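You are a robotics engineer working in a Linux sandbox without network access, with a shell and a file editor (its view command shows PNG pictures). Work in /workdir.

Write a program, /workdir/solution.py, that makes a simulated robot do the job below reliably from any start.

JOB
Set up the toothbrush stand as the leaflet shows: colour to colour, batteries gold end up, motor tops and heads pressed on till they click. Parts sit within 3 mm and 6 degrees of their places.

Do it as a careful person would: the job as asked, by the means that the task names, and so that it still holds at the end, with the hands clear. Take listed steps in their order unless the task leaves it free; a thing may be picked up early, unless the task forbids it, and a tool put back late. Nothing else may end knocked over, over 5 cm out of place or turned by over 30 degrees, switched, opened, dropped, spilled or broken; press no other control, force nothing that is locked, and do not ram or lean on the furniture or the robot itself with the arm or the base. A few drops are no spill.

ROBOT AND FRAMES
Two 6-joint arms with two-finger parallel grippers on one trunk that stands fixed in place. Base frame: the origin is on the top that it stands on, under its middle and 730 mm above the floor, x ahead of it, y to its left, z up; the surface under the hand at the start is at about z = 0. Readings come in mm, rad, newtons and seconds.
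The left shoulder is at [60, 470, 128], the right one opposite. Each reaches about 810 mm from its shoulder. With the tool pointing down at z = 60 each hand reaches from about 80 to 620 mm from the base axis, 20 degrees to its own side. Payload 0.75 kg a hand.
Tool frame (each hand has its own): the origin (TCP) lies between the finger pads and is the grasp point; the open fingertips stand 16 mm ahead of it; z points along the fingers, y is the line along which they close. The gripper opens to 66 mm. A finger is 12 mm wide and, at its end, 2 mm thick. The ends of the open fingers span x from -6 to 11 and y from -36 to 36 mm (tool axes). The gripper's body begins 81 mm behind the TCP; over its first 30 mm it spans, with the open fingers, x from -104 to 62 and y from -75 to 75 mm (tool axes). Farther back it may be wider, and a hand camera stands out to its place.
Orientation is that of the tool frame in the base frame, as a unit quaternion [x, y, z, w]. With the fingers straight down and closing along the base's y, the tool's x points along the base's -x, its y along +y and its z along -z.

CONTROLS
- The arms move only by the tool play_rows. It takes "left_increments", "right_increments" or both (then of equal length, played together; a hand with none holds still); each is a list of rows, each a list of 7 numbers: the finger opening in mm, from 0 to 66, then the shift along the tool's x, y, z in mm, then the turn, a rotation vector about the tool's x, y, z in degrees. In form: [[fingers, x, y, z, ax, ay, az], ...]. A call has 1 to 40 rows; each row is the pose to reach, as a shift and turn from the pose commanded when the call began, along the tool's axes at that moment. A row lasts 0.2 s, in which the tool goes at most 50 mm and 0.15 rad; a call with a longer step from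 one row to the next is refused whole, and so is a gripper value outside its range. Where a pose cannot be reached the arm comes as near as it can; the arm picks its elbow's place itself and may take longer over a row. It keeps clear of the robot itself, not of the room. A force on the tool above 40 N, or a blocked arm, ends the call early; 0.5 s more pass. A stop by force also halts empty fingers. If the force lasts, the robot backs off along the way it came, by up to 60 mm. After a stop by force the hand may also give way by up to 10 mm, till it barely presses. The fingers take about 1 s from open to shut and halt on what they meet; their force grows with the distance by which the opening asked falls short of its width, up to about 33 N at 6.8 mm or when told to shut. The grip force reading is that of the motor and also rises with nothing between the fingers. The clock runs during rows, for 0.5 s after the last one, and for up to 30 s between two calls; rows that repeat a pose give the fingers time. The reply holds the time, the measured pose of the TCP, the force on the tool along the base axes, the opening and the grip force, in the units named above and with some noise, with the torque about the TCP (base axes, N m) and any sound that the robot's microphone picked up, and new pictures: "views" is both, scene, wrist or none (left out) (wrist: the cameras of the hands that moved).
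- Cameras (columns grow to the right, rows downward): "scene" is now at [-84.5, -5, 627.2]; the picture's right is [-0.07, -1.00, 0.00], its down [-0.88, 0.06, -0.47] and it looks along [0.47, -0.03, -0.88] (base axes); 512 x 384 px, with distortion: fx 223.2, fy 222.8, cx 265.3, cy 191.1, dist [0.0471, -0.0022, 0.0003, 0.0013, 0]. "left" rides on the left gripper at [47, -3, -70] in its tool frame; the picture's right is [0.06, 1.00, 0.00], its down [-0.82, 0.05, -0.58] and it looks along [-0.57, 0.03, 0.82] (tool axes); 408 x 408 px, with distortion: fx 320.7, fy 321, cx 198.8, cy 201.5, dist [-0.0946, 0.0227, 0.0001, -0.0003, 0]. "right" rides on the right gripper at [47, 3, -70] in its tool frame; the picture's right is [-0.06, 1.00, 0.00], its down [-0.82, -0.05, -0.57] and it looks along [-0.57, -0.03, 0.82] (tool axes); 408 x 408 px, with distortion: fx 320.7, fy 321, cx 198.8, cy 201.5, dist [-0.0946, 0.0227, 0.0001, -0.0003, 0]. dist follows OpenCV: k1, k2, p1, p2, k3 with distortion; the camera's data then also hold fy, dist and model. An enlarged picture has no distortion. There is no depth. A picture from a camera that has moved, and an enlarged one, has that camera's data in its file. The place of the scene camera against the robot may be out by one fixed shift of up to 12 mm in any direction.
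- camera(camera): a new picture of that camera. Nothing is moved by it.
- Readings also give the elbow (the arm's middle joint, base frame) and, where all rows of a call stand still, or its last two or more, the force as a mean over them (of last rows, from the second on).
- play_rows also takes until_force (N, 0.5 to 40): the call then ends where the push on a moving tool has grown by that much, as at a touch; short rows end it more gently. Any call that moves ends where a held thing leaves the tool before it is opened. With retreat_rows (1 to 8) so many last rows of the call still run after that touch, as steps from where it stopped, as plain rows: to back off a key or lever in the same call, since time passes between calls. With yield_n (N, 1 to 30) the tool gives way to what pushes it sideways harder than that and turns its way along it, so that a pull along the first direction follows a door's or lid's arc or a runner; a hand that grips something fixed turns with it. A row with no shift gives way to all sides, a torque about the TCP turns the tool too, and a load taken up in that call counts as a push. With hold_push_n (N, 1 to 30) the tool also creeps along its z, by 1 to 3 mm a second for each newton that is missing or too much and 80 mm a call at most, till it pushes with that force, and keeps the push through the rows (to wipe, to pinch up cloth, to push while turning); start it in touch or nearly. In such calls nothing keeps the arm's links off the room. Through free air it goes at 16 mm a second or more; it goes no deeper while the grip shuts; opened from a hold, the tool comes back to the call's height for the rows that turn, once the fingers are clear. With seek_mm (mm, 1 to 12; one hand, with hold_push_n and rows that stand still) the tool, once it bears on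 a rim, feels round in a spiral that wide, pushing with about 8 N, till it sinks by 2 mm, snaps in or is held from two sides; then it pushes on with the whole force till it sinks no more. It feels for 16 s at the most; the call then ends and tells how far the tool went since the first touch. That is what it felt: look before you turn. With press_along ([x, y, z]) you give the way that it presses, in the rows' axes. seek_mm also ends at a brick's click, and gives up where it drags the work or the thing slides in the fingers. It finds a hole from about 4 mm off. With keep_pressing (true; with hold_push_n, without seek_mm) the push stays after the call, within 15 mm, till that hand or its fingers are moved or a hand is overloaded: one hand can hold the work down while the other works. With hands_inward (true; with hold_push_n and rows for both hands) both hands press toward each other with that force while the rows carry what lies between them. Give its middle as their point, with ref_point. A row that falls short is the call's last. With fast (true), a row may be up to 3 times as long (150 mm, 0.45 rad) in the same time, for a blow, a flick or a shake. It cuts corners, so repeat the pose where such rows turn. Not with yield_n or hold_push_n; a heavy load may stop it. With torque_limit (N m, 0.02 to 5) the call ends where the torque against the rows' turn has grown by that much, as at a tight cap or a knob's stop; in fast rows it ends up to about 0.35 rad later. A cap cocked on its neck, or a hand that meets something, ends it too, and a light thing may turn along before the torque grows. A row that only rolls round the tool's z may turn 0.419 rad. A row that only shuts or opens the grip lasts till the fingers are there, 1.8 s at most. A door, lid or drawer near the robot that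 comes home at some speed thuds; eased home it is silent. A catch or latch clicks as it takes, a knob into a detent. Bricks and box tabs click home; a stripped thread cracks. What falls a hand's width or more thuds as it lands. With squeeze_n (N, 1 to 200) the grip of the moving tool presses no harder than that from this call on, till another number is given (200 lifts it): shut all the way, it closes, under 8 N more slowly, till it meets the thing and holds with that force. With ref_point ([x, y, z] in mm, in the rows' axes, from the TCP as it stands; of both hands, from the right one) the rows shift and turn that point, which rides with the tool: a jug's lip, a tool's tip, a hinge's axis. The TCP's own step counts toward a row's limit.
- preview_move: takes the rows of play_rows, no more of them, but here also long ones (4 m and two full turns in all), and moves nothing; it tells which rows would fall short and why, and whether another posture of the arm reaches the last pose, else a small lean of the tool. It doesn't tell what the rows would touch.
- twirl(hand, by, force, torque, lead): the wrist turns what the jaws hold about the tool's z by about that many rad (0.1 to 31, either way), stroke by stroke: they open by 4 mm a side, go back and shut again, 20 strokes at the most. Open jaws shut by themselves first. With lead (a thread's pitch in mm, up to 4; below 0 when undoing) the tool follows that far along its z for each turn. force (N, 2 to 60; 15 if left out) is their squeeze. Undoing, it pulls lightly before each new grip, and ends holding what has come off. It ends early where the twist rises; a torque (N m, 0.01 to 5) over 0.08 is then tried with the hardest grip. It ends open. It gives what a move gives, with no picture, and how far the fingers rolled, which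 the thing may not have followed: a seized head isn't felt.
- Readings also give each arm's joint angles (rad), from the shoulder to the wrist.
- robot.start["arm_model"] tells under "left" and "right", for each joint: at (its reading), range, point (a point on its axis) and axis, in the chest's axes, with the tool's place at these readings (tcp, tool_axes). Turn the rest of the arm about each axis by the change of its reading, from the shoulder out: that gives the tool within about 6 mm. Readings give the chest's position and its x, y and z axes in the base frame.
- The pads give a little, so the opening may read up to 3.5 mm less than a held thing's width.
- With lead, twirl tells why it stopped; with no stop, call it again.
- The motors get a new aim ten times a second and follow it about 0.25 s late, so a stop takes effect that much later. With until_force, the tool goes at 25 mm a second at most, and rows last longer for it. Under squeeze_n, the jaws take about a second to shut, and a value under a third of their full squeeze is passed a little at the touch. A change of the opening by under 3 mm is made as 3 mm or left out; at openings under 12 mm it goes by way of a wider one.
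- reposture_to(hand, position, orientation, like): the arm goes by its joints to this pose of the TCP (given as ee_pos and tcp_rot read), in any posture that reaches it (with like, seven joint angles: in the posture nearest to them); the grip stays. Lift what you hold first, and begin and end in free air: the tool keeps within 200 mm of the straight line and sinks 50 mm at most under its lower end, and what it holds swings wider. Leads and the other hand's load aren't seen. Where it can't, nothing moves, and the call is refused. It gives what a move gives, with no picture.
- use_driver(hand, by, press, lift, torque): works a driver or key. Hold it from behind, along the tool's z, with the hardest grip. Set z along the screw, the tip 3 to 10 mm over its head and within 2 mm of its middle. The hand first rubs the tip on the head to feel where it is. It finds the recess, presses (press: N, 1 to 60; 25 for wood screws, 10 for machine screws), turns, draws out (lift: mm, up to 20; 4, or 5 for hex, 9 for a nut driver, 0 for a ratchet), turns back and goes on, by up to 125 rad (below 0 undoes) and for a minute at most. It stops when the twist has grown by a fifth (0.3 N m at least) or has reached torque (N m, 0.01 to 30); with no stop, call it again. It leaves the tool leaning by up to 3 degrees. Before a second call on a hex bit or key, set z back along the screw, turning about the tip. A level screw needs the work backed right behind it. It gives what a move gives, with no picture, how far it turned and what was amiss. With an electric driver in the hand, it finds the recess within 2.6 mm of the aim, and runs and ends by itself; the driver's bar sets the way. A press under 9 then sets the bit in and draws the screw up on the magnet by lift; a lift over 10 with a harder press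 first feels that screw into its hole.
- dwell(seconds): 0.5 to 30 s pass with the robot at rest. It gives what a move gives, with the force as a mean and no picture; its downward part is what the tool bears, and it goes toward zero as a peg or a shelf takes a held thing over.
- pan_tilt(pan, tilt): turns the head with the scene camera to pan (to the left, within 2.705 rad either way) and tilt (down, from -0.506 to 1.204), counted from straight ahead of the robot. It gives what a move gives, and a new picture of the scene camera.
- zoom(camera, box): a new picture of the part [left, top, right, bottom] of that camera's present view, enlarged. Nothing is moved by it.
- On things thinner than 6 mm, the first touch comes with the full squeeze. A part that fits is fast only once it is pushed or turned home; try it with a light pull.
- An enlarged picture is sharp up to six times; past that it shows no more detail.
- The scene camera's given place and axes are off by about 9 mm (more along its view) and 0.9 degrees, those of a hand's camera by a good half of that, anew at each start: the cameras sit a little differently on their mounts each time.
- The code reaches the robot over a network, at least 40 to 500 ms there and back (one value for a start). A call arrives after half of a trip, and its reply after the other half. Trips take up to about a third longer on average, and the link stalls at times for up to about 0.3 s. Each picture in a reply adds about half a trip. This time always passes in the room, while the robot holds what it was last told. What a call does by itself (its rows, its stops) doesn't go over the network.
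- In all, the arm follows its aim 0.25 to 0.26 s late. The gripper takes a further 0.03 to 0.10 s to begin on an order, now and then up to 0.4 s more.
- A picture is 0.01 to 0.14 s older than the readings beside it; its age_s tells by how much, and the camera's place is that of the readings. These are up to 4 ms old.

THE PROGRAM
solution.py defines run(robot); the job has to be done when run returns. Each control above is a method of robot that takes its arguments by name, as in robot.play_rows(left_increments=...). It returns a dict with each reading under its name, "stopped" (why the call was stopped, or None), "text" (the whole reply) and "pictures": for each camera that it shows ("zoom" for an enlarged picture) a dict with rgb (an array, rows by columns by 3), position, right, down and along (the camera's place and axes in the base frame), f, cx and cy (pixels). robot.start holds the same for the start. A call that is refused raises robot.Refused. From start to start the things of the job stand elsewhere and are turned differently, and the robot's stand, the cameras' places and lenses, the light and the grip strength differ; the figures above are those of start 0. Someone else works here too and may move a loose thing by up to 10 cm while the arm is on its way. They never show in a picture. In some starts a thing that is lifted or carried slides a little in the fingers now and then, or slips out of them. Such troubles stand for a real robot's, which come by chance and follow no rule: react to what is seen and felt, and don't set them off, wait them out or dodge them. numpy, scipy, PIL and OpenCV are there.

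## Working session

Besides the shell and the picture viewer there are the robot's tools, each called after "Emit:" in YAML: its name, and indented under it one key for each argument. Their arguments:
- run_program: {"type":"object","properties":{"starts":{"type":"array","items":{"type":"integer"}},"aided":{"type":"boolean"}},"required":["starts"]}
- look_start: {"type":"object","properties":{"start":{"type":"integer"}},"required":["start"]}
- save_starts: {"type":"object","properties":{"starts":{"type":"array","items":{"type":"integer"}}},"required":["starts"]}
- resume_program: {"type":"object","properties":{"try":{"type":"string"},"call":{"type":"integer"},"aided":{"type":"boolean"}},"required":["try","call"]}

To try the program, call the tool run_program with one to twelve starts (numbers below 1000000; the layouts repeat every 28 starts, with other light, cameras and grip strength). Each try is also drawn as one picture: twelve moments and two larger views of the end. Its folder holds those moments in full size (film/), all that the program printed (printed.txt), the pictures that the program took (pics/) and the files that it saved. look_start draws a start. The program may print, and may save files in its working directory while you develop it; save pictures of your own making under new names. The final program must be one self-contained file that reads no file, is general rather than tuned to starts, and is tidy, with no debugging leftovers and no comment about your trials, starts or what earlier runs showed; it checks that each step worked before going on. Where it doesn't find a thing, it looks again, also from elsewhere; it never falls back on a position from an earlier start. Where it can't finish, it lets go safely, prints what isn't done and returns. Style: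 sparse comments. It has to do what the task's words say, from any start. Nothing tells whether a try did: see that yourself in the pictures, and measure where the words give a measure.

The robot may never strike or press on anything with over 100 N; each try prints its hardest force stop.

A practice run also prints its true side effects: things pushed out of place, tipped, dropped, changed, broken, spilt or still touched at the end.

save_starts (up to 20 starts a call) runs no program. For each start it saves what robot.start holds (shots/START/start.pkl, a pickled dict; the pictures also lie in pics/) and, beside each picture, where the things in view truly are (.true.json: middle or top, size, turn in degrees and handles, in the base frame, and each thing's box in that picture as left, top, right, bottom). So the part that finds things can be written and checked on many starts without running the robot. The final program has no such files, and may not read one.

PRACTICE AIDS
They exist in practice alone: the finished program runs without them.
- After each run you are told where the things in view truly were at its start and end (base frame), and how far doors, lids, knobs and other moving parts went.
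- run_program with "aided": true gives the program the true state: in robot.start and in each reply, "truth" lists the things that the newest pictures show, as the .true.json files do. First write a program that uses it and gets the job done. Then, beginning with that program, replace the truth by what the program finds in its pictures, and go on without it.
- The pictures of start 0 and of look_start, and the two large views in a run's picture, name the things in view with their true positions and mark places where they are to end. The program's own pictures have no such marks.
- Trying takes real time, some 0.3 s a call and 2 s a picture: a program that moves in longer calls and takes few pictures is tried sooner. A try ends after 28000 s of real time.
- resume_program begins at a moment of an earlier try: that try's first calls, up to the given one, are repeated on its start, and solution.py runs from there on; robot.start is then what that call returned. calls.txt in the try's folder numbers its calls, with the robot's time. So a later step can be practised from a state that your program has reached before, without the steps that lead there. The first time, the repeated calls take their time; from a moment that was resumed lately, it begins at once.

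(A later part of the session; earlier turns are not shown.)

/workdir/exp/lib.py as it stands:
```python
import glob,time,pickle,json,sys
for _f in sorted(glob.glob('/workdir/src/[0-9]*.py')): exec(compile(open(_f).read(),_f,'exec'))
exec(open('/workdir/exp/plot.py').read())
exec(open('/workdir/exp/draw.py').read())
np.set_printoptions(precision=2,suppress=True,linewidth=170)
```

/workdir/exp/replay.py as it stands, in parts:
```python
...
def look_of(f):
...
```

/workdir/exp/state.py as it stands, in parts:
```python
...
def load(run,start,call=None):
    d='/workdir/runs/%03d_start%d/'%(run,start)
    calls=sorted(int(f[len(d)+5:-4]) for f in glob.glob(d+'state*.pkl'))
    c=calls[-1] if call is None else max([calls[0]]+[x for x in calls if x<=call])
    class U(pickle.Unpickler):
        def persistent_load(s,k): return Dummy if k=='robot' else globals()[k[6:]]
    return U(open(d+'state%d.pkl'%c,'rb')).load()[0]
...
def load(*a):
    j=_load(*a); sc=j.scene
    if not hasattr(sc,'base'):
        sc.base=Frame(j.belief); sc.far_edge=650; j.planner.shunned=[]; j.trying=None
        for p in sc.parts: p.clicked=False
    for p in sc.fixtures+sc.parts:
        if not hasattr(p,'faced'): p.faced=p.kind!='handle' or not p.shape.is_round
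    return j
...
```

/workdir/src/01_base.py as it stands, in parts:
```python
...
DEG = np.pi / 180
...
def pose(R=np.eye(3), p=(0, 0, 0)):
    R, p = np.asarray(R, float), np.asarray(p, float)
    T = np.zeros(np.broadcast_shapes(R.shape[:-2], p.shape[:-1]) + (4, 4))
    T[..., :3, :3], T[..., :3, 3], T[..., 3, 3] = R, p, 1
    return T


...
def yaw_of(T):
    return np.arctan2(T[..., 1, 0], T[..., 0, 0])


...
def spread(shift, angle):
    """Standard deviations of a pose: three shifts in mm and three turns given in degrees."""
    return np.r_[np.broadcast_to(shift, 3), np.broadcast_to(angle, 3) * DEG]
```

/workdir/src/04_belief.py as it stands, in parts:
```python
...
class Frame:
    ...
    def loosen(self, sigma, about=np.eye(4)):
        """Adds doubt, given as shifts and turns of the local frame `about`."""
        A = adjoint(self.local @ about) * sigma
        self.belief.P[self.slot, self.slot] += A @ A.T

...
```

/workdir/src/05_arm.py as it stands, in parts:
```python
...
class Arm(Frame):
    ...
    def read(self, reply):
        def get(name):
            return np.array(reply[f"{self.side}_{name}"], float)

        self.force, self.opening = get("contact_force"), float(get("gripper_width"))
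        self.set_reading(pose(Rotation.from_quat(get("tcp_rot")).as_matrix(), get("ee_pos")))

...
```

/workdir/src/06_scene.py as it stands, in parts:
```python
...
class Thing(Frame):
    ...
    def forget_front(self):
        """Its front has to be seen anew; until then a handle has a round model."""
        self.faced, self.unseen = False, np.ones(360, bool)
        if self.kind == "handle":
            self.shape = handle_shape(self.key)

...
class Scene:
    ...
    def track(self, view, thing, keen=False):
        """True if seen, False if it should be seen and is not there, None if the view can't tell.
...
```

```bash
cd /workdir && sed -n 300,340p src/09_job.py; cat src/06_scene.py
```

```text
    def lower(self, hand, place, entry):
        """Lowers the held part to the pose that place() gives, which it enters by `entry`."""
        part, aside = hand.held, np.zeros(3)
        within, zoom = (1.0, 1.0) if entry and part.kind == "head" else (1.8, 1.3)

        def tool(height):
            return moved(place(), aside) @ pose(p=EZ * height) @ inverse(part.local)

        def off():
            return difference(moved(place(), aside), part.pose())

        def hover():
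            for _ in range(6):
                if np.hypot(*off()[:2]) > 10 or np.linalg.norm(off()[3:]) > 12 * DEG:
                    self.travel(hand, tool(entry + 25), hand.opening)
                    self.confirm(hand, part)
                hand.drive(hand.line(tool(entry + 6)), 0.3)
                self.confirm(hand, part, zoom, np.zeros(3))
                note(' hover', off() / spread(1, 1))  #D
                miss = max(np.hypot(*off()[:2]) / within, np.linalg.norm(off()[3:]) / (1.5 * DEG))
                if miss < 1:
                    break
            if miss > 4:
                raise Trouble("the " + part.name + " cannot be lined up")

        self.travel(hand, tool(entry + 25), hand.opening)
        self.confirm(hand, part)
        for attempt in range(7):
            aside = turn(EZ * 2.4 * attempt) @ EX * (within + 0.6) * (attempt > 1)
            hover()
            hand.drive(hand.line(tool(entry - 8 if entry else -2)), 0.15, free=False)
            note(' entered', off() / spread(1, 1), hand.force)  #D
            if not entry:
                return
            if off()[2] > entry - 4 and part.kind not in SNAPPING:
                wiggle = moved(tool(entry - 7), np.vstack([CIRCLE[::30] * 4, -EZ]))
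                hand.drive(hand.solve(wiggle), 0.1, free=False)
                note(' wiggled', off() / spread(1, 1), hand.force)  #D
            if off()[2] < entry - 2 and np.hypot(*off()[:2]) < 4.5:
                hand.drive(hand.line(tool(1 if part.kind == "battery" else -2)), 0.2, free=False)
# The things on the table: finding them in a picture and following them.

CIRCLE = about(EZ, np.arange(360) * DEG)[..., 0]
PAD = np.array([3.5, 0, 12])  # where the fingers pinch, in the tool frame


def block_distance(block, points):
    kind, middle, size = block
    x, y, z = np.moveaxis(points - middle, -1, 0)
    if kind == "post":
        r0, r1, height = size
        gaps = [np.hypot(x, y) - r0 - (r1 - r0) * np.clip(z / height + 0.5, 0, 1),
                np.abs(z) - height / 2]
    elif kind == "box":
        gaps = [np.abs(x) - size[0], np.abs(y) - size[1], np.abs(z) - size[2]]
    else:
        run, half, height = size
        gaps = [((np.abs(x) - run) * height + z * run) / np.hypot(height, run), np.abs(y) - half,
                z - height]
    gaps = np.array(gaps)
    return np.sqrt((np.maximum(gaps, 0) ** 2).sum(0)) + np.minimum(gaps.max(0), 0)


class Thing(Frame):
    """`key` is the colour by which it is sought, `spot` a place on it with that colour.

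    The state is "lost", "loose", "held" or "set"; `girth` rows are (z, radius) along its axis.
    """

    def __init__(self, belief, kind, shape, key, spot, girth=(), colour=None):
        super().__init__(belief)
        self.kind, self.shape, self.key, self.spot = kind, shape, key, np.array(spot, float)
        self.girth = np.array(girth, float).reshape(-1, 2)
        self.colour = colour
        self.name = f"{colour} {kind}" if colour else kind
        self.state = "lost"
        self.faced, self.unseen = kind != "handle", np.ones(360, bool)
        self.turns, self.shunned, self.clicked = 0, [], False

    def forget_front(self):
        """Its front has to be seen anew; until then a handle has a round model."""
        self.faced, self.unseen = False, np.ones(360, bool)
        if self.kind == "handle":
            self.shape = handle_shape(self.key)

    def slip(self):
        """How much it may have moved unnoticed, and about which of its points."""
        turning = 6 * (not self.shape.is_round)
        if not len(self.girth):
            return spread([4, 4, 0], [0, 0, 2]), np.eye(4)
        if self.state == "set":
            play = 0.3 if self.parent.state == "set" else 1.5
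            return spread([play / 2, play / 2, 0.5], [play, play, turning]), np.eye(4)
        if self.state == "held":
            return spread([3, 0.7, 3], [2, 7, turning * 20 / self.girth[0, 1]]), self.pinch()
        return spread(4, [6, 6, turning]), pose(p=self.shape.middle)

    def pinch(self):
        """In a held part: the frame on its axis between the pads, with y from pad to pad."""
        return pose(frame(EZ, np.cross(self.local[1, :3], EZ)), EZ * point(inverse(self.local), PAD)[2])

    def distance(self, points):
        local = apply(inverse(self.pose()), points)
        return np.min([block_distance(block, local) for block in self.shape.blocks], 0)

    def beads(self):
        """Spheres along the axis that fill the thing: middles and radii."""
        z, radius = self.girth.T
        at = np.linspace(z[0] + radius[0], z[-1] - radius[-1], 8)
        return at[:, None] * EZ, np.interp(at, z, radius)

    def rests(self, rng, count, upright):
        """Random rotations in which it may rest."""
        if not len(self.girth):
            return about(EZ, rng.uniform(-18, 18, count) * DEG)
        lean = rng.choice([90.0, 55.0, 180.0], count, p=[0.5, 0.43, 0.07]) * (not upright)
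        lean[lean == 55] = rng.uniform(15, 120, (lean == 55).sum())
        heading, roll = rng.uniform(0, 2 * np.pi, (2, count))
        return about(EZ, heading) @ about(EY, lean * DEG) @ about(EZ, roll)


class Scene:
    def __init__(self, belief, head, arms):
        self.belief, self.head, self.arms = belief, head, arms
        self.base, self.top, self.far_edge = Frame(belief), None, np.inf
        self.stand = Thing(belief, "stand", stand_shape(), YELLOW, (SOCKET_X, ROW["yellow"], 36))
        self.boards = [Thing(belief, "board", board_shape(*size), BOARD, (0, 0, BOARD_Z))
                       for size in ((13, 20), (2.5, 22))]
        self.leaflet = Thing(belief, "leaflet", leaflet_shape(), WHITE, (12, 0, 36))
        self.fixtures = [self.stand, self.leaflet] + self.boards
        self.parts = [
            Thing(belief, "beaker", beaker_shape(), ORANGE, EZ * 40, [(0, 24), (75, 28)]),
            Thing(belief, "tube", tube_shape(), TEAL, EZ * 60, [(0, 14), (45, 13), (110, 2)])]
        for kind, shape, z, girth in (("handle", handle_shape, 51, [(0, 13), (78, 13)]),
                                      ("top", top_shape, 15, [(0, 13), (33, 13), (47, 5), (59, 2)]),
                                      ("head", head_shape, 8, [(0, 6.5), (45, 4), (66, 6.5)])):
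            self.parts += [Thing(belief, kind, shape(colour), colour, EZ * z, girth, name)
                           for name, colour in COLOURS.items()]
        cell = battery_shape()
        self.parts += [Thing(belief, "battery", cell, GOLD, EZ * 42, [(0, 7), (50, 7)])
                       for _ in COLOURS]

    def known(self, but=()):
        return [t for t in self.fixtures + self.parts if t.state != "lost" and t not in but]

    def find_table(self, view):
        """The outline of the table top, as far as the view shows it."""
        wood = AGREEMENT[:, [WOOD, BOARD]].max(1)[view.cell[::4, ::4]] > 0.2
        wood = cv2.morphologyEx(np.uint8(wood), cv2.MORPH_OPEN, np.ones((7, 7), np.uint8))
        _, blob, boxes, _ = cv2.connectedComponentsWithStats(wood)
        large = boxes[:, 4] > 0.1 * wood.sum()
        camera = view.camera.pose()
        rays = view.rays(np.argwhere(large[blob] & (blob > 0))[::7, ::-1] * 4) @ camera[:3, :3].T
        rays = rays[rays[:, 2] < -0.2]
        hull = ConvexHull((camera[:3, 3] - rays * camera[2, 3] / rays[:, 2:])[:, :2])
        self.top, self.far_edge = hull.equations, max(hull.max_bound[0] - 25, 620)

    def on_table(self, points, margin=0):
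        return (points[..., :2] @ self.top[:, :2].T + self.top[:, 2]).max(-1) < -margin

    def ground(self, points, margin=0, slope=1e9):
        """The height of the flat top under each point."""
        z = np.zeros(points.shape[:-1])
        for thing in self.boards + [self.stand]:
            if thing.state != "lost":
                _, _, size = thing.shape.blocks[0]
                local = apply(inverse(thing.pose()), points)
                inside = (size[:2] + margin - np.abs(local[..., :2])).min(-1)
                z = np.maximum(z, np.minimum(inside * slope, 2 * size[2]))
        return z

    def solids(self, view, but):
        """All else that may stand in the view, with its pose in the camera."""
        to_camera = inverse(view.camera.pose())
        solids = [(t.shape, to_camera @ t.pose()) for t in self.known([but])]
        return solids + [solid for arm in self.arms for solid in arm.solids(view.camera)]

    def take_in(self, view, thing, fit, others):
        shape, (T, (H, y), _) = thing.shape, fit
        far = np.linalg.norm(point(T, shape.middle))
        ray = pose(frame(inverse(T)[:3, 3] - shape.middle, EX), shape.middle)
        slack = adjoint(ray) * spread(0.1 + far * np.array([4e-4, 4e-4, 0.3 / shape.radius]),
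                                      0.1 + 10 / shape.radius)
        if thing in self.parts and not shape.is_round:
            tip = apply(T, shape.corners[shape.corners[:, 2] > 1.6 * shape.middle[2]])
            clear = thing.kind != "handle" and in_sight(view, tip, others).mean() > 0.85 \
                and (far > 135 or not isinstance(thing.parent, Thing))
            slack = np.c_[slack, spread(0, [0, 0, 0.5 + far / 300 if clear else 40])]
        self.belief.fuse(view.camera, thing, T, H, y, np.eye(len(y)) + H @ slack @ slack.T @ H.T)
        if thing in self.parts and thing.state == "loose" and thing.parent is None:
            self.keep_above_ground(thing, ray)
        if thing.kind == "handle" or thing.kind == "head" and thing.state != "held":
            self.read_front(view, thing, others)

    def keep_above_ground(self, part, ray):
        """Lifts a part that seems sunk into its ground, mostly along the line of sight `ray`."""
        for _ in range(2):
            T = part.pose()
            points = apply(T, part.shape.corners)
            gaps = points[:, 2] - self.ground(points, -5, 1)
            if gaps.min() > -0.7:
                return
            part.loosen(spread([0, 0, -gaps.min()], 0), ray)
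            H = np.r_[T[2, :3], np.cross(part.shape.corners[gaps.argmin()], T[2, :3])][None]
            self.belief.fuse(self.base, part, T, H, -gaps.min(keepdims=True), np.eye(1) * 0.7 ** 2)

    def see_fingers(self, view, arm):
        """Fits the empty fingers, which tells how the camera sits on the hand. True if seen."""
        T, shape = inverse(arm.camera.local), fingers_shape(round(arm.opening, 1))
        prior = self.belief.doubt(arm.camera, arm)
        start = align(view, shape, T, prior)
        fit = fit_edges(view, shape, T, prior, start, [], 8)
        if not fit or fit[2] < 0.75:
            return False
        H, y = fit[1]
        slack = H * spread([0.3, 0.1, 0.3], 0.2)
        self.belief.fuse(arm.camera, arm, fit[0], H, y, np.eye(6) + slack @ slack.T)
        return True

    def measure(self, view, thing, T, prior, others):
        """A fit of the thing near T that the picture bears out, or None."""
        shape, start = thing.shape, T
        mask, _ = visible_skin(view, shape, T, others)
        J = view.slopes(T, shape.skin[0][mask][::10]).reshape(-1, 6)
        blur = np.sqrt(2 * np.mean((J @ prior * J).sum(1))) if len(J) else 0
        if blur > 3:
            start = align(view, shape, T, prior, mask)
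        fit = fit_edges(view, shape, T, prior, start, others, int(np.clip(2 * blur, 3, 6)))
        return fit if borne_out(view, shape, fit, others) else None

    def track_held(self, view, part):
        """The same as track() for a part in the fingers, which may have slid or rolled."""
        T = inverse(view.camera.pose()) @ part.pose()
        shape, others = part.shape, self.solids(view, part)
        shaded, maps = view.in_shade(), edge_maps(view)
        prior, (slip, about) = self.belief.doubt(view.camera, part), part.slip()

        def widened(sigma):
            return prior + (adjoint(about) * sigma) @ (adjoint(about) * sigma).T

        def rating(at):
            return outline_rating(view, maps, shape, at, others)

        def best_fit(starts, allowed):
            fits = [fit_edges(shaded, shape, T, allowed, start, others, 3) for start in starts]
            return max(((rating(fit[0])(fit[0]), fit) for fit in fits if borne_out(shaded, shape, fit, others)),
                       key=lambda pair: pair[0], default=(0, None))

        step = np.r_[slip[:5], slip[5] / 6]
        rolls = T @ flat(0, 0, step[5] * np.arange(-11, 12, 2.0)[:, None]) if step[5] else [T]
        starts = sorted((best_pose(at, widened(step), rating(at), 480) for at in rolls), key=lambda pair: -pair[1])
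        merit, fit = best_fit([T, best_pose(T, prior, rating(T), 480)[0]], prior)
        merit *= bool(fit) and surprise(fit, T, prior) < 25
        wide_merit, wide = best_fit([start for start, _ in starts[:3]], widened(slip))
        if DEBUG: print('held %.2f/%.2f'%(merit,wide_merit),wide and (difference(T,wide[0])/spread(1,1)).round(),wide and '%.2f %d'%(wide[2],surprise(wide,T,prior)))  #D
        if wide and wide[2] > 0.65 and wide_merit > merit + 0.035:
            merit, fit = wide_merit, wide
            if surprise(wide, T, prior) > 12:
                part.loosen(slip * max(1, np.sqrt(surprise(wide, T, widened(slip)))), about)
        if merit:
            self.take_in(view, part, fit, others)
            return True
        return False if self.has_gone(view, part) else None

    def track(self, view, thing, keen=False):
        """True if seen, False if it should be seen and is not there, None if the view can't tell.

        Where the expected pose fits badly (if keen: less than well), a slip is allowed for.
        """
        if thing.state == "held":
            return self.track_held(view, thing) if view.camera.parent is thing.parent else None
        T = inverse(view.camera.pose()) @ thing.pose()
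        shape, others = thing.shape, self.solids(view, thing)
        mask, area = visible_skin(view, shape, T, others)
        share = mask.sum() / max((area > 0).sum(), 1)
        if area[mask].sum() < 150 or share < (0.25 if thing in self.parts else 0.03):
            return None
        prior = self.belief.doubt(view.camera, thing)
        fit = self.measure(view, thing, T, prior, others)
        if fit and surprise(fit, T, prior) > 25:
            fit = None
        if share > 0.35 and (fit is None or keen and fit[2] < 0.85):
            slip, about = thing.slip()
            A = adjoint(about) * slip
            wide = self.measure(view, thing, T, prior + A @ A.T, others)
            if wide and wide[2] > max(0.65, fit[2] + 0.1 if fit else 0):
< truncated lines 288-330 >
... &= score > -0.3
        if score[best] < (0.55 if part.faced and abs(best - 180) > 25 else 0.3):
            return
        angle = best - 180 + np.average(wrap(np.arange(360) - best, 360),
                                        weights=np.maximum(score - 0.85 * score[best], 0))
        sigma = (2.7 + 0.7 / size - 2 * unit(eye[:2]) @ CIRCLE[best, :2]) / score[best] * DEG
        measured = T @ flat(0, 0, angle * DEG)
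        if part.shape.is_round:
            part.local = part.local @ inverse(T) @ measured
            part.loosen(spread(0, [0, 0, 20]))
            part.shape = handle_shape(part.key, True)
        elif (angle * DEG / 2.5) ** 2 > sigma ** 2 + self.belief.doubt(view.camera, part)[5, 5]:
            part.loosen(spread(0, [0, 0, angle]))
        part.faced = True
        if part.parent and (sigma < 2.5 * DEG or abs(angle) > 8): note('   button', part.name, 'yaw %.1f (%.1f) sigma %.1f score %.2f off %d' % (yaw_of(view.camera.pose() @ measured) / DEG - 90, angle, sigma / DEG, score[best], wrap(best - np.arctan2(eye[1], eye[0]) / DEG, 360)))  #D
        self.belief.fuse(view.camera, part, measured, np.eye(6)[5:] / sigma, np.zeros(1), np.eye(1))

    def unexplained(self, view):
        """The view's cells, changed so that what known things account for counts for no other."""
        camera, (width, height) = view.camera.pose(), view.size
        rays = view.rays(np.mgrid[:width:4, :height:4].T + 1.5) @ camera[:3, :3].T
        top = self.on_table(camera[:3, 3] - rays * camera[2, 3] / np.minimum(rays[..., 2:], -0.01), 8)
        cell = np.where(top.repeat(4, 0).repeat(4, 1)[:height, :width], view.cell, BLANK)
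        fixed = [thing.shape for thing in self.fixtures]
        for shape, T in self.solids(view, None):
            for low, high, colours in zip(shape.low, shape.high, shape.colour):
                seen = apply(T, np.vstack([low, high]))
                if seen[:, 2].min() < 10 or shape in fixed[2:]:
                    continue
                hull = cv2.convexHull(np.int32(view.project(seen).clip(-9999, 9999).round()))
                corner, end = (v[0].clip(0, view.size) for v in (hull.min(0), hull.max(0)))
                if (end <= corner).any():
                    continue
                mask = np.zeros((end - corner)[::-1], np.uint8)
                cv2.fillConvexPoly(mask, hull - np.int32(corner), 1)
                at = tuple((np.argwhere(mask) + corner[::-1]).T)
                own = view.cell[at]
                hidden = (AGREEMENT[own, colours[0]] > -0.5) & (cell[at] != BLANK)
                if shape not in fixed or colours[0] not in (WHITE, OTHER):
                    cell[at] = np.where(hidden, BLANK, cell[at])
                else:
                    cell[at] = np.where(hidden, own + BLANK + 1, cell[at])
        return cell

    def guesses(self, view, thing, cell, upright):
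        """Likely poses in the base frame, bred from pixels of the thing's key colour."""
        rng, camera = np.random.default_rng(0), view.camera.pose()
        eye, is_part = camera[:3, 3], thing in self.parts
        step = max(2, int(view.f / max(eye[2] * 1.2, 60) * (0.4 * thing.girth[0, 1] if is_part else 12)))
        keyed = cv2.blur(AGREEMENT[:, thing.key][cell], (step, step))[::step, ::step]
        rays = view.rays(np.argwhere(keyed > 0.25)[:, ::-1] * step) @ camera[:3, :3].T
        rays = rays[rays[:, 2] < -0.15]

        def settle(rays, R):
            height = -(R[:, 2] @ (thing.shape.corners[::4] - thing.spot).T).min(1)
            z = height
            for _ in range(1 + is_part):
                poses = pose(R, eye + rays * ((z - eye[2]) / rays[:, 2])[:, None] - R @ thing.spot)
                z = height + self.ground(point(poses, thing.shape.middle))
            return poses

        if self.leaflet.state != "lost":
            rays = rays[self.leaflet.distance(eye + rays * (thing.spot[2] + 15 - eye[2]) / rays[:, 2:]) > 0]
        if not len(rays):
            return []
        few = is_part and upright
        count = int(np.clip(50 * len(rays), 2000, 12000)) // (1 + 2 * few)
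        rays, R = rays[rng.integers(len(rays), size=count)], thing.rests(rng, count, upright)
        for width in (0.6, 0.35, 0.2, 0):
            poses = settle(rays, R)
            scores = np.concatenate([skin_scores(view, thing.shape, some, slice(None, None, 6), cell)
                                     for some in np.array_split(inverse(camera) @ poses, 8)])
            scores[~self.is_possible(thing, poses, 8)] = -np.inf
            order, families, places = np.argsort(-scores), [], []
            while len(order) and len(families) < (9 if width else 6) - 3 * few and scores[order[0]] > 0:
                apart = np.linalg.norm(point(poses[order] - poses[order[0]], thing.spot), axis=1)
                alike = (apart < thing.shape.radius * 0.6) & (R[order, :, 2] @ R[order[0], :, 2] > 0.93)
                families.append(np.resize(order[alike][:3], 120))
                places.append(point(poses[order[0]], thing.spot))
                crowded = (np.linalg.norm(places - places[-1], axis=1) < thing.shape.radius).sum() > 3
                order = order[~(alike | crowded & (apart < thing.shape.radius))]
            if not families or not width:
                return [poses[family[0]] for family in families]
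            parents = np.concatenate(families)
            noise = rng.normal(size=(len(parents), 6)) * width
            noise[np.arange(len(parents)) % 120 < 3] = 0
            rays = unit(rays[parents] + noise[:, :3] * 2 * step / view.f)
            R = about(EZ, noise[:, 3] * (0.3 if is_part else 0.1)) @ R[parents] \
                @ about(EZ, noise[:, 4] * is_part)

    def is_possible(self, thing, poses, slack):
        """Whether the poses are on the table and keep out of the other things."""
        spots = point(poses, thing.spot)
        possible = self.on_table(spots, 0 if thing in self.parts else 60)
        if thing in self.boards and self.stand.state != "lost":
            side = 1 if thing is self.boards[0] else -1
            possible &= (spots[:, 1] - self.stand.pose()[1, 3]) * side > BOARD_HALF
        if len(thing.girth):
            beads, radii = thing.beads()
            beads, radii = apply(poses, beads[::3]), radii[::3]
            for other in self.fixtures[:2] if len(poses) > 1 else self.known([thing] + self.boards):
                if other.state != "lost":
                    possible &= (other.distance(beads) > radii - slack).all(1)
        return possible

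    def gap_below(self, thing, T):
        """How far the thing floats over all that could bear it; below 0, how far it is sunk."""
        points = apply(T, np.vstack([thing.shape.corners[::4], thing.shape.skin[0][::6]]))
        floats = min([(points[:, 2] - self.ground(points, 2)).min()]
                     + [other.distance(points).min() + 3 for other in self.known([thing] + self.boards)])
        return max(floats, 0) + min((points[:, 2] - self.ground(points, -3, 1)).min(), 0)

    def rest_at(self, thing, T, free):
        """Starts the thing afresh, resting about at T; `free` widens what the table leaves open."""
        middle, upright = point(T, thing.shape.middle), tilt_of(T) < 0.1
        roll, span = 0 if thing.shape.is_round else 20, 20 if upright else thing.shape.radius
        at_edge = self.ground(middle[None], span)[0] != self.ground(middle[None], -span)[0]
        if thing is self.leaflet:
            sigma = spread([15, 15, 2], [0.5, 1.5, 6])
        elif thing in self.fixtures:
            sigma = spread([15, 15, 0.3], [0.1, 0.1, 6])
        elif upright:
            sigma = spread([7, 7, 0.5 + 4 * at_edge], [0.7, 0.7, roll])
        else:
            level = abs(T[2, 2]) < 0.03 and not at_edge
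            sigma = spread([7, 7, 2 if level else 5], [1 + roll, 5 if level else 12, 12])
        thing.put(None, T)
        thing.loosen(sigma * [free, free, 1, 1, 1, np.sqrt(free)],
                     inverse(T) @ pose(frame(EZ, EX if upright else T[:3, 2]), middle))

    def search(self, view, thing):
        """Looks for a lost thing in the view. True if found."""
        if thing.kind == "handle":
            thing.forget_front()
        cell, others = self.unexplained(view), self.solids(view, thing)
        camera, shape = view.camera.pose(), thing.shape

        def judge(guess):
            for again in (True, False):
                self.rest_at(thing, guess, 1)
                prior, T = self.belief.doubt(view.camera, thing), inverse(camera) @ guess
                start = align(view, shape, T, prior, slice(None, None, 2), cell, 100)
                fit = fit_edges(view, shape, T, prior, start, others, 5 if thing in self.parts else 16)
                if fit is None:
                    return 0, guess, fit
                fitted = camera @ fit[0]
                gap = self.gap_below(thing, fitted) if thing in self.parts else 0
                if not (again and abs(gap) > 2.5 and fit[2] > 0.5):
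                    break
                ray = point(fitted, shape.middle) - camera[:3, 3]
                guess = moved(fitted, ray * gap / max(-ray[2], 1))
            agreement, area = skin_agreement(view, shape, fit[0], others)
            score = skin_scores(view, shape, fit[0][None], cell=cell)[0]
            if DEBUG: print('   ',thing.name,point(camera@fit[0],shape.middle).round(),'tilt %d/%d found %.2f agree %.2f score %d area %d gap %.1f'%(tilt_of(guess)/DEG,tilt_of(camera@fit[0])/DEG,fit[2],agreement,score,area,gap),again)  #D
            good = fit[2] > 0.5 and agreement > 0.9 - fit[2] and abs(gap) < 5 + camera[2, 3] / 50 \
                and score > max(100, area * (0.12 if thing in self.fixtures[1:] else 0.3)) \
                and self.is_possible(thing, fitted[None], 7)[0]
            return good * score * fit[2] ** 2 * (1.2 if tilt_of(guess) < 0.1 else 1), guess, fit

        def best_of(guesses):
            return max(map(judge, guesses), key=lambda verdict: verdict[0], default=(0, None, None))

        guesses = self.guesses(view, thing, cell, True)
        if thing in self.parts:
            guesses += self.guesses(view, thing, cell, False)
        merit, guess, fit = best_of(guesses)
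        if merit and thing.kind == "head":
            merit, guess, fit = best_of(guess @ flat(0, 0, AROUND[::4, None]))
        if merit:
            self.rest_at(thing, guess, 20)
            thing.state = "loose"
            self.take_in(view, thing, fit, others)
        return merit > 0

    def try_at(self, view, part, T, leaning=False):
        """Sees whether a lost part stands at T, or leans with its foot near T, turned any way."""
        if part.kind == "handle":
            part.forget_front()
        shape, others, camera = part.shape, self.solids(view, part), view.camera.pose()
        sigma = spread([0.7, 0.7, 2], [1.5, 1.5, 20 * (not shape.is_round)])
        starts = T @ flat(0, 0, AROUND[::len(AROUND) if shape.is_round else 3, None])
        if leaning:
            sigma, cell = sigma * [3, 3, 1, 3, 3, 1], self.unexplained(view)
            prior = np.diag(spread([2, 2, 4], [20, 20, 0]) ** 2)
            starts = [camera @ align(view, shape, start, prior, cell=cell, count=600)
                      for start in inverse(camera) @ starts]

        def judge(start):
            part.put(None, start, sigma)
            prior = self.belief.doubt(view.camera, part)
            fit = self.measure(view, part, inverse(camera) @ start, prior, others)
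            good = fit and fit[2] > 0.65 and skin_agreement(view, shape, fit[0], others)[0] > 0.3
            return fit[2] if good else 0, start, fit

        merit, start, fit = max(map(judge, starts), key=lambda verdict: verdict[0])
        if not merit:
            return False
        part.put(None, start @ flat(0, 0, yaw_of(inverse(start) @ camera @ fit[0])), sigma)
        prior, expected = self.belief.doubt(view.camera, part), inverse(camera) @ part.pose()
        part.state = "loose"
        self.take_in(view, part, fit_edges(view, shape, expected, prior, fit[0], others, 3) or fit, others)
        return True

    def search_again(self, view, thing, at=None):
        """Looks for the thing at a pose or anywhere; if it is not found, all stays as it was."""
        before = dict(vars(thing)), self.belief.P.copy()
        thing.state = "lost"
        if self.search(view, thing) if at is None else self.try_at(view, thing, at):
            return True
        vars(thing).update(before[0])
        self.belief.P = before[1]
        return False


def button_scores(view, handle, T, others):
    """For each direction round a handle: how much its white button seems to be there."""
    rows = np.array([-3, -1.5, 0, 1.5, 3, -13])
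    seen = apply(T, CIRCLE * 13.5 + EZ * (BUTTON_Z + rows[:, None, None]))
    facing = unit(inverse(T)[:3, 3] - EZ * BUTTON_Z - CIRCLE * 13.5)
    clear = in_sight(view, seen, others) & ((facing * CIRCLE).sum(1) > 0.1) \
        & ((unit(facing * [1, 1, 0]) * CIRCLE).sum(1) > 0.3)
    clear &= first_hits(unit(seen[2]), [(handle.shape, T)])[2] != WHITE
    agree = AGREEMENT[view.cells_at(view.project(seen))]
    white = (agree[..., WHITE] - agree[..., handle.key]) / 2
    white = (white[:-1] - (white[-1] * clear[-1] + 0.5).clip(0)) * clear[:-1]
    apart = np.abs(wrap(np.arange(360)[:, None] - np.arange(360), 360))
    inside = apart < 20 * np.sqrt(1 - (rows[:-1, None, None] / 6) ** 2)
    return np.einsum("rab,rb->a", inside, white) / inside[:, 0].sum()


def tuft_scores(view, head, T, others):
    """For each direction round a head: how much its coloured middle tufts seem to be there."""
    face = np.array([sideways(9.8, BRUSH_Z, radius) for radius in (1.2, 2.2, 3, 4.6, 5.4)])
    seen = apply(T @ flat(0, 0, np.arange(360)[:, None] * DEG), face.reshape(-1, 3))
    rgb = cv2.remap(view.rgb, np.float32(view.project(seen)), None, cv2.INTER_LINEAR) + 0.1
    tints = 2 * np.log(rgb[..., :2] / rgb[..., 1:])
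    tints -= np.median(tints[:, 3 * SIDES:], 1, keepdims=True)
    way = TINT[head.key, :2] - TINT[WHITE, :2]
    tinge = np.clip((tints @ way - np.abs(tints @ [way[1], -way[0]])) / (0.7 * way @ way), 0, 1)
    score = tinge[:, :3 * SIDES].mean(1) - tinge[:, 3 * SIDES:].mean(1)
    facing = CIRCLE @ unit(inverse(T)[:3, 3] - EZ * BRUSH_Z)
    clear = in_sight(view, seen[:, 3 * SIDES::8], others).all(1) & (facing > 0.2)
    return clear * (score - 0.5 * (score < 0.1) * (facing > 0.35))


def borne_out(view, shape, fit, others):
    """Whether the picture has enough of the edges and colours that a fit calls for."""
    return fit and fit[2] > 0.5 and skin_agreement(view, shape, fit[0], others)[0] > min(0.1, 1.4 - 2 * fit[2])


def surprise(fit, expected, prior):
    """The squared distance of a fit from the expected pose, in standard deviations."""
    T, (H, y), _ = fit
    miss = y - H @ difference(T, expected)
    return miss @ np.linalg.solve(H @ (prior + np.diag(spread(0.3, 0.5) ** 2)) @ H.T + np.eye(6), miss)
```

```bash
cd /workdir && cat exp/t_route.py exp/replay.py exp/debug.py exp/e8.py exp/e9.py b.sh s.sh build.py
```

```text
exec(open('/workdir/exp/state.py').read())
import sys,copy
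def put(hand,T): hand.set_reading(hand.mount@links(np.clip(hand.solve(T),LOW,HIGH))[-1])
def fake(hand):
    def drive(path,speed=1,grip=None,free=True):
        hand.set_reading(hand.mount@links(path[-1])[-1]); hand.moves+=1
        if grip is not None: hand.opening=hand.grip=float(grip)
    hand.drive=drive; hand.moves=0
run=int(sys.argv[1]); start=int(sys.argv[2]); n=f=0; extra=0
for call in (0,200,400,600,2000):
    job=load(run,start,call)
    for h in job.hands: fake(h)
    for part in [p for p in job.scene.parts if p.state in('loose','set')][call//200%2::2]:
        keep=part.parent,part.local,part.state
        if part.state=='set' and (part.kind not in('handle','tube')): continue
        if part.kind=='battery' and not part.colour: part.colour='red'
        stage='plan'
        try:
            cost,hand,grasp,onward=job.planner.plan_twist(part) if part.state=='set' else job.planner.plan(part,job.seat(part)[1],True)
            if np.isinf(cost): print(start,call,part.name,'no grasp'); continue
            n+=1; opening=opening_for(part,grasp); T=part.pose()@grasp
            stage='hover'; m=hand.moves; job.travel(hand,moved(T,job.planner.way_out(T,opening)*45),opening); extra+=hand.moves-m-1
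            if part.state=='set': continue
            put(hand,T); hand.opening=float(grasp_width(part,grasp)); job.hold(hand,part); put(hand,moved(T,EZ*40))
            poses,left=onward; stage='choose'; k=job.choose(hand,poses,left); stage='carry %s'%poses[k][:3,3]
            job.travel(hand,poses[k]@pose(p=EZ*0)@inverse(part.local)+np.outer([0,0,25,0],[0,0,0,1]),hand.opening)
        except Trouble as t:
            f+=1; print(start,call,part.name,stage,t,hand.pose()[:3,3].round(),hand.q); put(hand,hand.park)
        part.parent,part.local,part.state=keep; hand.held=None; hand.opening=66.
print(start,'cases',n,'failed',f,'extra legs',extra)
exec(open('/workdir/exp/lib.py').read())
from PIL import Image
DEBUG=0
def note(*a):
    if DEBUG: print(*a)
def picture(f):
    p=json.load(open(f[:-4]+'.json')); p['rgb']=np.array(Image.open(f).convert('RGB')); return p
START=pickle.load(open('/workdir/shots/0/start.pkl','rb'))
def new_scene(camera):
    B=Belief(); return Scene(B,Frame(B,None,camera,spread(8,.8)),[])
def survey_of(run):
    fs=sorted(glob.glob(run+'/pics/*.png')); k=[i for i,f in enumerate(fs) if f.endswith('scene.png')][1]
    wide=picture(fs[k]); zs=[]
    for f in fs[k+1:]:
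        if 'zoom' not in f: break
        p=picture(f)
        if np.abs(np.subtract(p['position'],wide['position'])).max()>1 or len(zs)==12: break
        zs.append(p)
    M=np.zeros((1080,1952,3),np.float32); c=np.array([976,540.])
    for p in zs:
        s=1100/p['f']
        L=cv2.warpAffine(np.float32(p['rgb'])+1,np.array([[s,0,c[0]-s*p['cx']],[0,s,c[1]-s*p['cy']]]),(1952,1080),flags=cv2.INTER_LINEAR,borderValue=(np.nan,)*3)
        new=~np.isnan(L[...,0]); sh=new&(M[...,0]>0); M[new]=L[new]*(M[sh].mean(0)/L[sh].mean(0) if sh.sum()>200 else 1)
    sc=new_scene(seen_from(wide)); return sc,View(sc.head,np.uint8(M.clip(0,255)),1100,c)
def look_of(f):
    d=pickle.load(open(f,'rb')); sc=new_scene(d['camera']); sc.head.put(None,d['camera']); sc.top=np.array([[0,0,-1.]])
    for t,(state,faced,T,P) in zip(sc.fixtures+sc.parts,d['things']):
        t.state=state; t.put(None,d['camera']@T); A=adjoint(t.local); sc.belief.P[t.slot,t.slot]=A@P@A.T
        if state=='set': t.parent=Frame(sc.belief); t.parent.state='loose'
        t.faced=faced
        if t.kind=='handle' and faced: t.shape=handle_shape(t.key,True)
    for t in sc.parts:
        if t.state=='held':
            F=d['camera']@d['fingers'][0][1]; hand=Frame(sc.belief,None,F); t.hang_on(hand); sc.head.hang_on(hand)
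    old=sc.solids; sc.solids=lambda v,but: old(v,but)+[(fingers_shape(round(o,1)),T) for o,T in d['fingers']]
    return sc,View(sc.head,cv2.imdecode(d['rgb'],1),d['f'],d['centre']),(sc.fixtures+sc.parts)[d['target']]
def overlay(sc,v,k=1,only=None):
    im=canvas(v,k)
    for th in only or sc.known(): draw(im,v,th.shape,inverse(v.camera.pose())@th.pose(),sc.solids(v,th),k=k)
    return im
def closeup(f,size=400,mm=22,at=None,thing=None,track=True,edges=True):
    sc,v,t=look_of(f); t=t if thing is None else [x for x in sc.known() if x.name==thing][0]
    r=sc.track(v,t) if track else None
    T=inverse(v.camera.pose())@t.pose(); p=point(T,t.shape.middle if at is None else at); u=v.project(p); k=size/2/(mm*v.f/p[2])
    M=np.array([[k,0,size/2-k*u[0]],[0,k,size/2-k*u[1]]]); im=cv2.warpAffine(canvas(v),M,(size,size),flags=cv2.INTER_CUBIC)
    if edges:
        for q in v.project(apply(T,model_edges(v,t.shape,T,sc.solids(v,t))[0]))*k+M[:,2]: cv2.circle(im,tuple(int(a+.5) for a in q),1,(255,0,255),-1)
    cv2.putText(im,'%s %s'%(f[-7:-4],r),(3,14),0,.5,(255,255,0)); return im
import pickle, time, traceback, os, sys, io
DEBUG=0
np.set_printoptions(precision=1,suppress=True,linewidth=250)
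_N=[0]; _CALLS=[0]; _T0=time.time()
def note(*a):
    with open('dbg.txt','a') as f: print('%d'%_CALLS[0],*a,file=f)
def canvas(view,k=1):
    im=np.clip(view.rgb**2-8+.5,0,255).astype(np.uint8)
    return cv2.resize(im,None,fx=k,fy=k,interpolation=cv2.INTER_CUBIC) if k!=1 else im
def snap(scene,view,tag='',res={}):
    im=canvas(view)
    for th in scene.known():
        T=inverse(view.camera.pose())@th.pose()
        if not view.shows(view.project(apply(T,th.shape.skin[0][::10]))).any(): continue
        pts=model_edges(view,th.shape,T,scene.solids(view,th))[0]
        u=(view.project(apply(T,pts))+.5).astype(int); im[u[:,1],u[:,0]]={True:(255,0,255),False:(255,0,0),None:(0,255,255)}[res.get(th)]
    _N[0]+=1; cv2.putText(im,'%d %s'%(_N[0],tag),(3,14),0,.5,(255,255,0)); cv2.imwrite('v%03d.jpg'%_N[0],im[...,::-1],[1,92]); return _N[0]
def dump_look(scene,view,hand,thing):
    C=inverse(view.camera.pose()); things=scene.fixtures+scene.parts
    d=dict(rgb=cv2.imencode('.png',canvas(view))[1],f=view.f,centre=view.centre,target=things.index(thing),camera=view.camera.pose(),
      things=[(t.state,t.faced,C@t.pose(),scene.belief.doubt(view.camera,t)) for t in things],fingers=[(a.opening,C@a.pose()) for a in scene.arms if view.camera in(a.camera,scene.head)])
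    pickle.dump(d,open('l%03d.pkl'%(_N[0]+1),'wb'))
    return view.camera.pose(),C@thing.pose()
def report_look(scene,view,hand,thing,seen,before):
    d=difference(before[1],inverse(view.camera.pose())@thing.pose()); d[:3]+=np.cross(d[3:],thing.shape.middle)
    gone=[k.name for k,r in seen.items() if r is False]
    note('  v%d'%snap(scene,view,thing.name,seen),seen.get(thing),'d',d/spread(1,1),'cam %.1f'%np.linalg.norm(difference(before[0],view.camera.pose())[:3]),'n%d'%sum(r is True for r in seen.values()),*(['GONE']+gone if gone else []))
class Recorder:
    """Logs every call (without pictures)."""
    def __init__(s,robot): s._r=robot; s.start=robot.start; s.Refused=robot.Refused; s._f=open('log.pkl','wb')
    def __getattr__(s,name):
        def call(**k):
            _CALLS[0]+=1
            try: r=getattr(s._r,name)(**k)
            except s.Refused as e:
                note('REFUSED',name,e); raise
            pickle.dump((name,k,{a:b for a,b in r.items() if a!='pictures'}),s._f); s._f.flush()
            if r.get('stopped'): note('STOPPED',r['stopped'])
            for key in r:
                if 'sound' in key or 'heard' in key: note('SOUND',key,r[key])
            return r
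        return call
class _P(pickle.Pickler):
    def persistent_id(s,o):
        if isinstance(o,Recorder): return 'robot'
        if isinstance(o,type) and globals().get(o.__name__) is o and o.__module__==Job.__module__: return 'class '+o.__name__
def checkpoint(job,part,name=None):
    note('=====',part.name,'%.0fs'%(time.time()-_T0))
    with open(name or 'state%d.pkl'%_CALLS[0],'wb') as f: _P(f).dump((job,job.hands[0].robot.start,_N[0]))
def restore(robot,path,calls):
    robot=Recorder(robot)
    class U(pickle.Unpickler):
        def persistent_load(s,k): return robot if k=='robot' else globals()[k[6:]]
    job,robot.start,_N[0]=U(open(path,'rb')).load(); _CALLS[0]=calls
    return job
def summary(job):
    S=job.scene.stand.pose()
    for t in job.scene.known(): note('end',t.name,t.state,point(t.pose(),t.shape.middle),'tilt %.1f yaw %.1f'%(tilt_of(t.pose())/DEG,yaw_of(t.pose())/DEG-90))
def guarded(f):
    try: f()
    except Exception: note(' | '.join(l.strip() for l in traceback.format_exc().split('\n')[-14:] if '^^' not in l)); print('EXC')
    note('time %.0f'%(time.time()-_T0))
def run(robot):
    def f():
        job=Job(Recorder(robot)); job.prepare(); job.work(); job.finish(); checkpoint(job,job.scene.stand); summary(job)
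    guarded(f)
def run(robot):
    def f():
        job=restore(robot,'/workdir/runs/016_start0/state514.pkl',514)
        for p in job.scene.parts:
            if p.kind=='head': p.shape=head_shape(p.key)
            if p.state=='set': job.settle_in(p)
        job.work(); job.park(); checkpoint(job,job.scene.stand); summary(job)
    guarded(f)
#!/bin/bash
# b.sh RUN start... : troubles in brief
r=$(printf %03d $1); shift
for s in "$@"; do echo "== $s"; grep -E 'TROUB|TWISTED|LOST|ASIDE|GLANCE|STOP|SOUND heard [^s]|DESYNC|seek|searched|^[0-9]* time|missing .+[a-z]|Error' runs/${r}_start$s/dbg.txt | sed 's/  */ /g; s/TROUBLE/!/' | cut -c1-90 | awk '{k=$0; sub(/^[0-9]+ /,"",k); gsub(/[0-9.]+/,"",k); if(k==p){n++} else if(k==pp){n++} else {if(n)printf "(+%d) ",n; n=0; printf "%s | ",$0}; pp=p; p=k} END{print ""}'; done
#!/bin/bash
# s.sh RUN START FROM TO [width]
awk -v a=$3 -v b=$4 '$1>=a && $1<=b' runs/$(printf %03d $1)_start$2/dbg.txt | grep -v ' button ' | sed 's/  */ /g; s/\[ /[/g; s/-0\. /0 /g; s/0\. /0 /g' | cut -c1-${5:-130}
"""python3 build.py final | python3 build.py debug [exp ...]; lines ending in #D are dev only"""
import glob,sys,re
parts=[open(f).read().strip('\n') for f in sorted(glob.glob('src/[0-9]*.py'))]
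if sys.argv[1:]==['final']:
    parts=['\n'.join(l for l in p.split('\n') if not l.endswith('#D')) for p in parts]
else:
    for extra in sys.argv[1:]: parts.append(open('exp/%s.py'%extra).read().strip('\n'))
open('solution.py','w').write('\n\n\n'.join(parts)+'\n')
```

```bash
cd /workdir && sed -n 286,333p src/06_scene.py; cat > /tmp/t1.py <<'E'
exec(open('/workdir/exp/replay.py').read())
import sys
def note(*a): print('   ',*a)
R=pickle.load(open('/workdir/exp/reviews.pkl','rb')); print(type(R),len(R),R[:2])
for f in ['/workdir/runs/022_start8/l230.pkl']:
    sc,v,t=look_of(f); print(t.name,t.state,yaw_of(t.pose())/DEG-90)
    for h in sc.parts:
        if h.kind=='head' and h.state=='set':
            y0=yaw_of(h.pose())/DEG-90
            h.forget_front(); h.loosen(spread(0,[0,0,2])); r=sc.track(v,h); print(h.name,r,h.faced,round(y0,1),round(yaw_of(h.pose())/DEG-90,1))
E
python3 /tmp/t1.py; sed -i 's/plan_twist(part) if/plan_twist(part,np.eye(4)) if/' exp/t_route.py; timeout 500 python3 exp/t_route.py 22 16
```

```text
            return
        score = (button_scores if part.kind == "handle" else tuft_scores)(view, part, T, others)
        best = score.argmax()
        part.unseen &= score > -0.3
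        if score[best] < (0.55 if part.faced and abs(best - 180) > 25 else 0.3):
            return
        angle = best - 180 + np.average(wrap(np.arange(360) - best, 360),
                                        weights=np.maximum(score - 0.85 * score[best], 0))
        sigma = (2.7 + 0.7 / size - 2 * unit(eye[:2]) @ CIRCLE[best, :2]) / score[best] * DEG
        measured = T @ flat(0, 0, angle * DEG)
        if part.shape.is_round:
            part.local = part.local @ inverse(T) @ measured
            part.loosen(spread(0, [0, 0, 20]))
            part.shape = handle_shape(part.key, True)
        elif (angle * DEG / 2.5) ** 2 > sigma ** 2 + self.belief.doubt(view.camera, part)[5, 5]:
            part.loosen(spread(0, [0, 0, angle]))
        part.faced = True
        if part.parent and (sigma < 2.5 * DEG or abs(angle) > 8): note('   button', part.name, 'yaw %.1f (%.1f) sigma %.1f score %.2f off %d' % (yaw_of(view.camera.pose() @ measured) / DEG - 90, angle, sigma / DEG, score[best], wrap(best - np.arctan2(eye[1], eye[0]) / DEG, 360)))  #D
        self.belief.fuse(view.camera, part, measured, np.eye(6)[5:] / sigma, np.zeros(1), np.eye(1))

    def unexplained(self, view):
        """The view's cells, changed so that what known things account for counts for no other."""
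        camera, (width, height) = view.camera.pose(), view.size
        rays = view.rays(np.mgrid[:width:4, :height:4].T + 1.5) @ camera[:3, :3].T
        top = self.on_table(camera[:3, 3] - rays * camera[2, 3] / np.minimum(rays[..., 2:], -0.01), 8)
        cell = np.where(top.repeat(4, 0).repeat(4, 1)[:height, :width], view.cell, BLANK)
        fixed = [thing.shape for thing in self.fixtures]
        for shape, T in self.solids(view, None):
            for low, high, colours in zip(shape.low, shape.high, shape.colour):
                seen = apply(T, np.vstack([low, high]))
                if seen[:, 2].min() < 10 or shape in fixed[2:]:
                    continue
                hull = cv2.convexHull(np.int32(view.project(seen).clip(-9999, 9999).round()))
                corner, end = (v[0].clip(0, view.size) for v in (hull.min(0), hull.max(0)))
                if (end <= corner).any():
                    continue
                mask = np.zeros((end - corner)[::-1], np.uint8)
                cv2.fillConvexPoly(mask, hull - np.int32(corner), 1)
                at = tuple((np.argwhere(mask) + corner[::-1]).T)
                own = view.cell[at]
                hidden = (AGREEMENT[own, colours[0]] > -0.5) & (cell[at] != BLANK)
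                if shape not in fixed or colours[0] not in (WHITE, OTHER):
                    cell[at] = np.where(hidden, BLANK, cell[at])
                else:
                    cell[at] = np.where(hidden, own + BLANK + 1, cell[at])
        return cell

    def guesses(self, view, thing, cell, upright):
<class 'list'> 229 [('/workdir/runs/020_start10/l198.pkl', 'tube'), ('/workdir/runs/020_start10/l300.pkl', 'tube')]
yellow head set -92.3172200385755
red head True False -90.7 -92.1
       button yellow head yaw -16.6 (72.0) sigma 1.8 score 0.70 off 10
yellow head True True -92.3 -16.7
green head None False -89.0 -89.0
blue head None False -88.4 -88.4
16 cases 28 failed 0 extra legs 1
```

```bash
cd /workdir && python3 build.py debug e8 && cp -r src src_bak7
```

```text
(no output)
```

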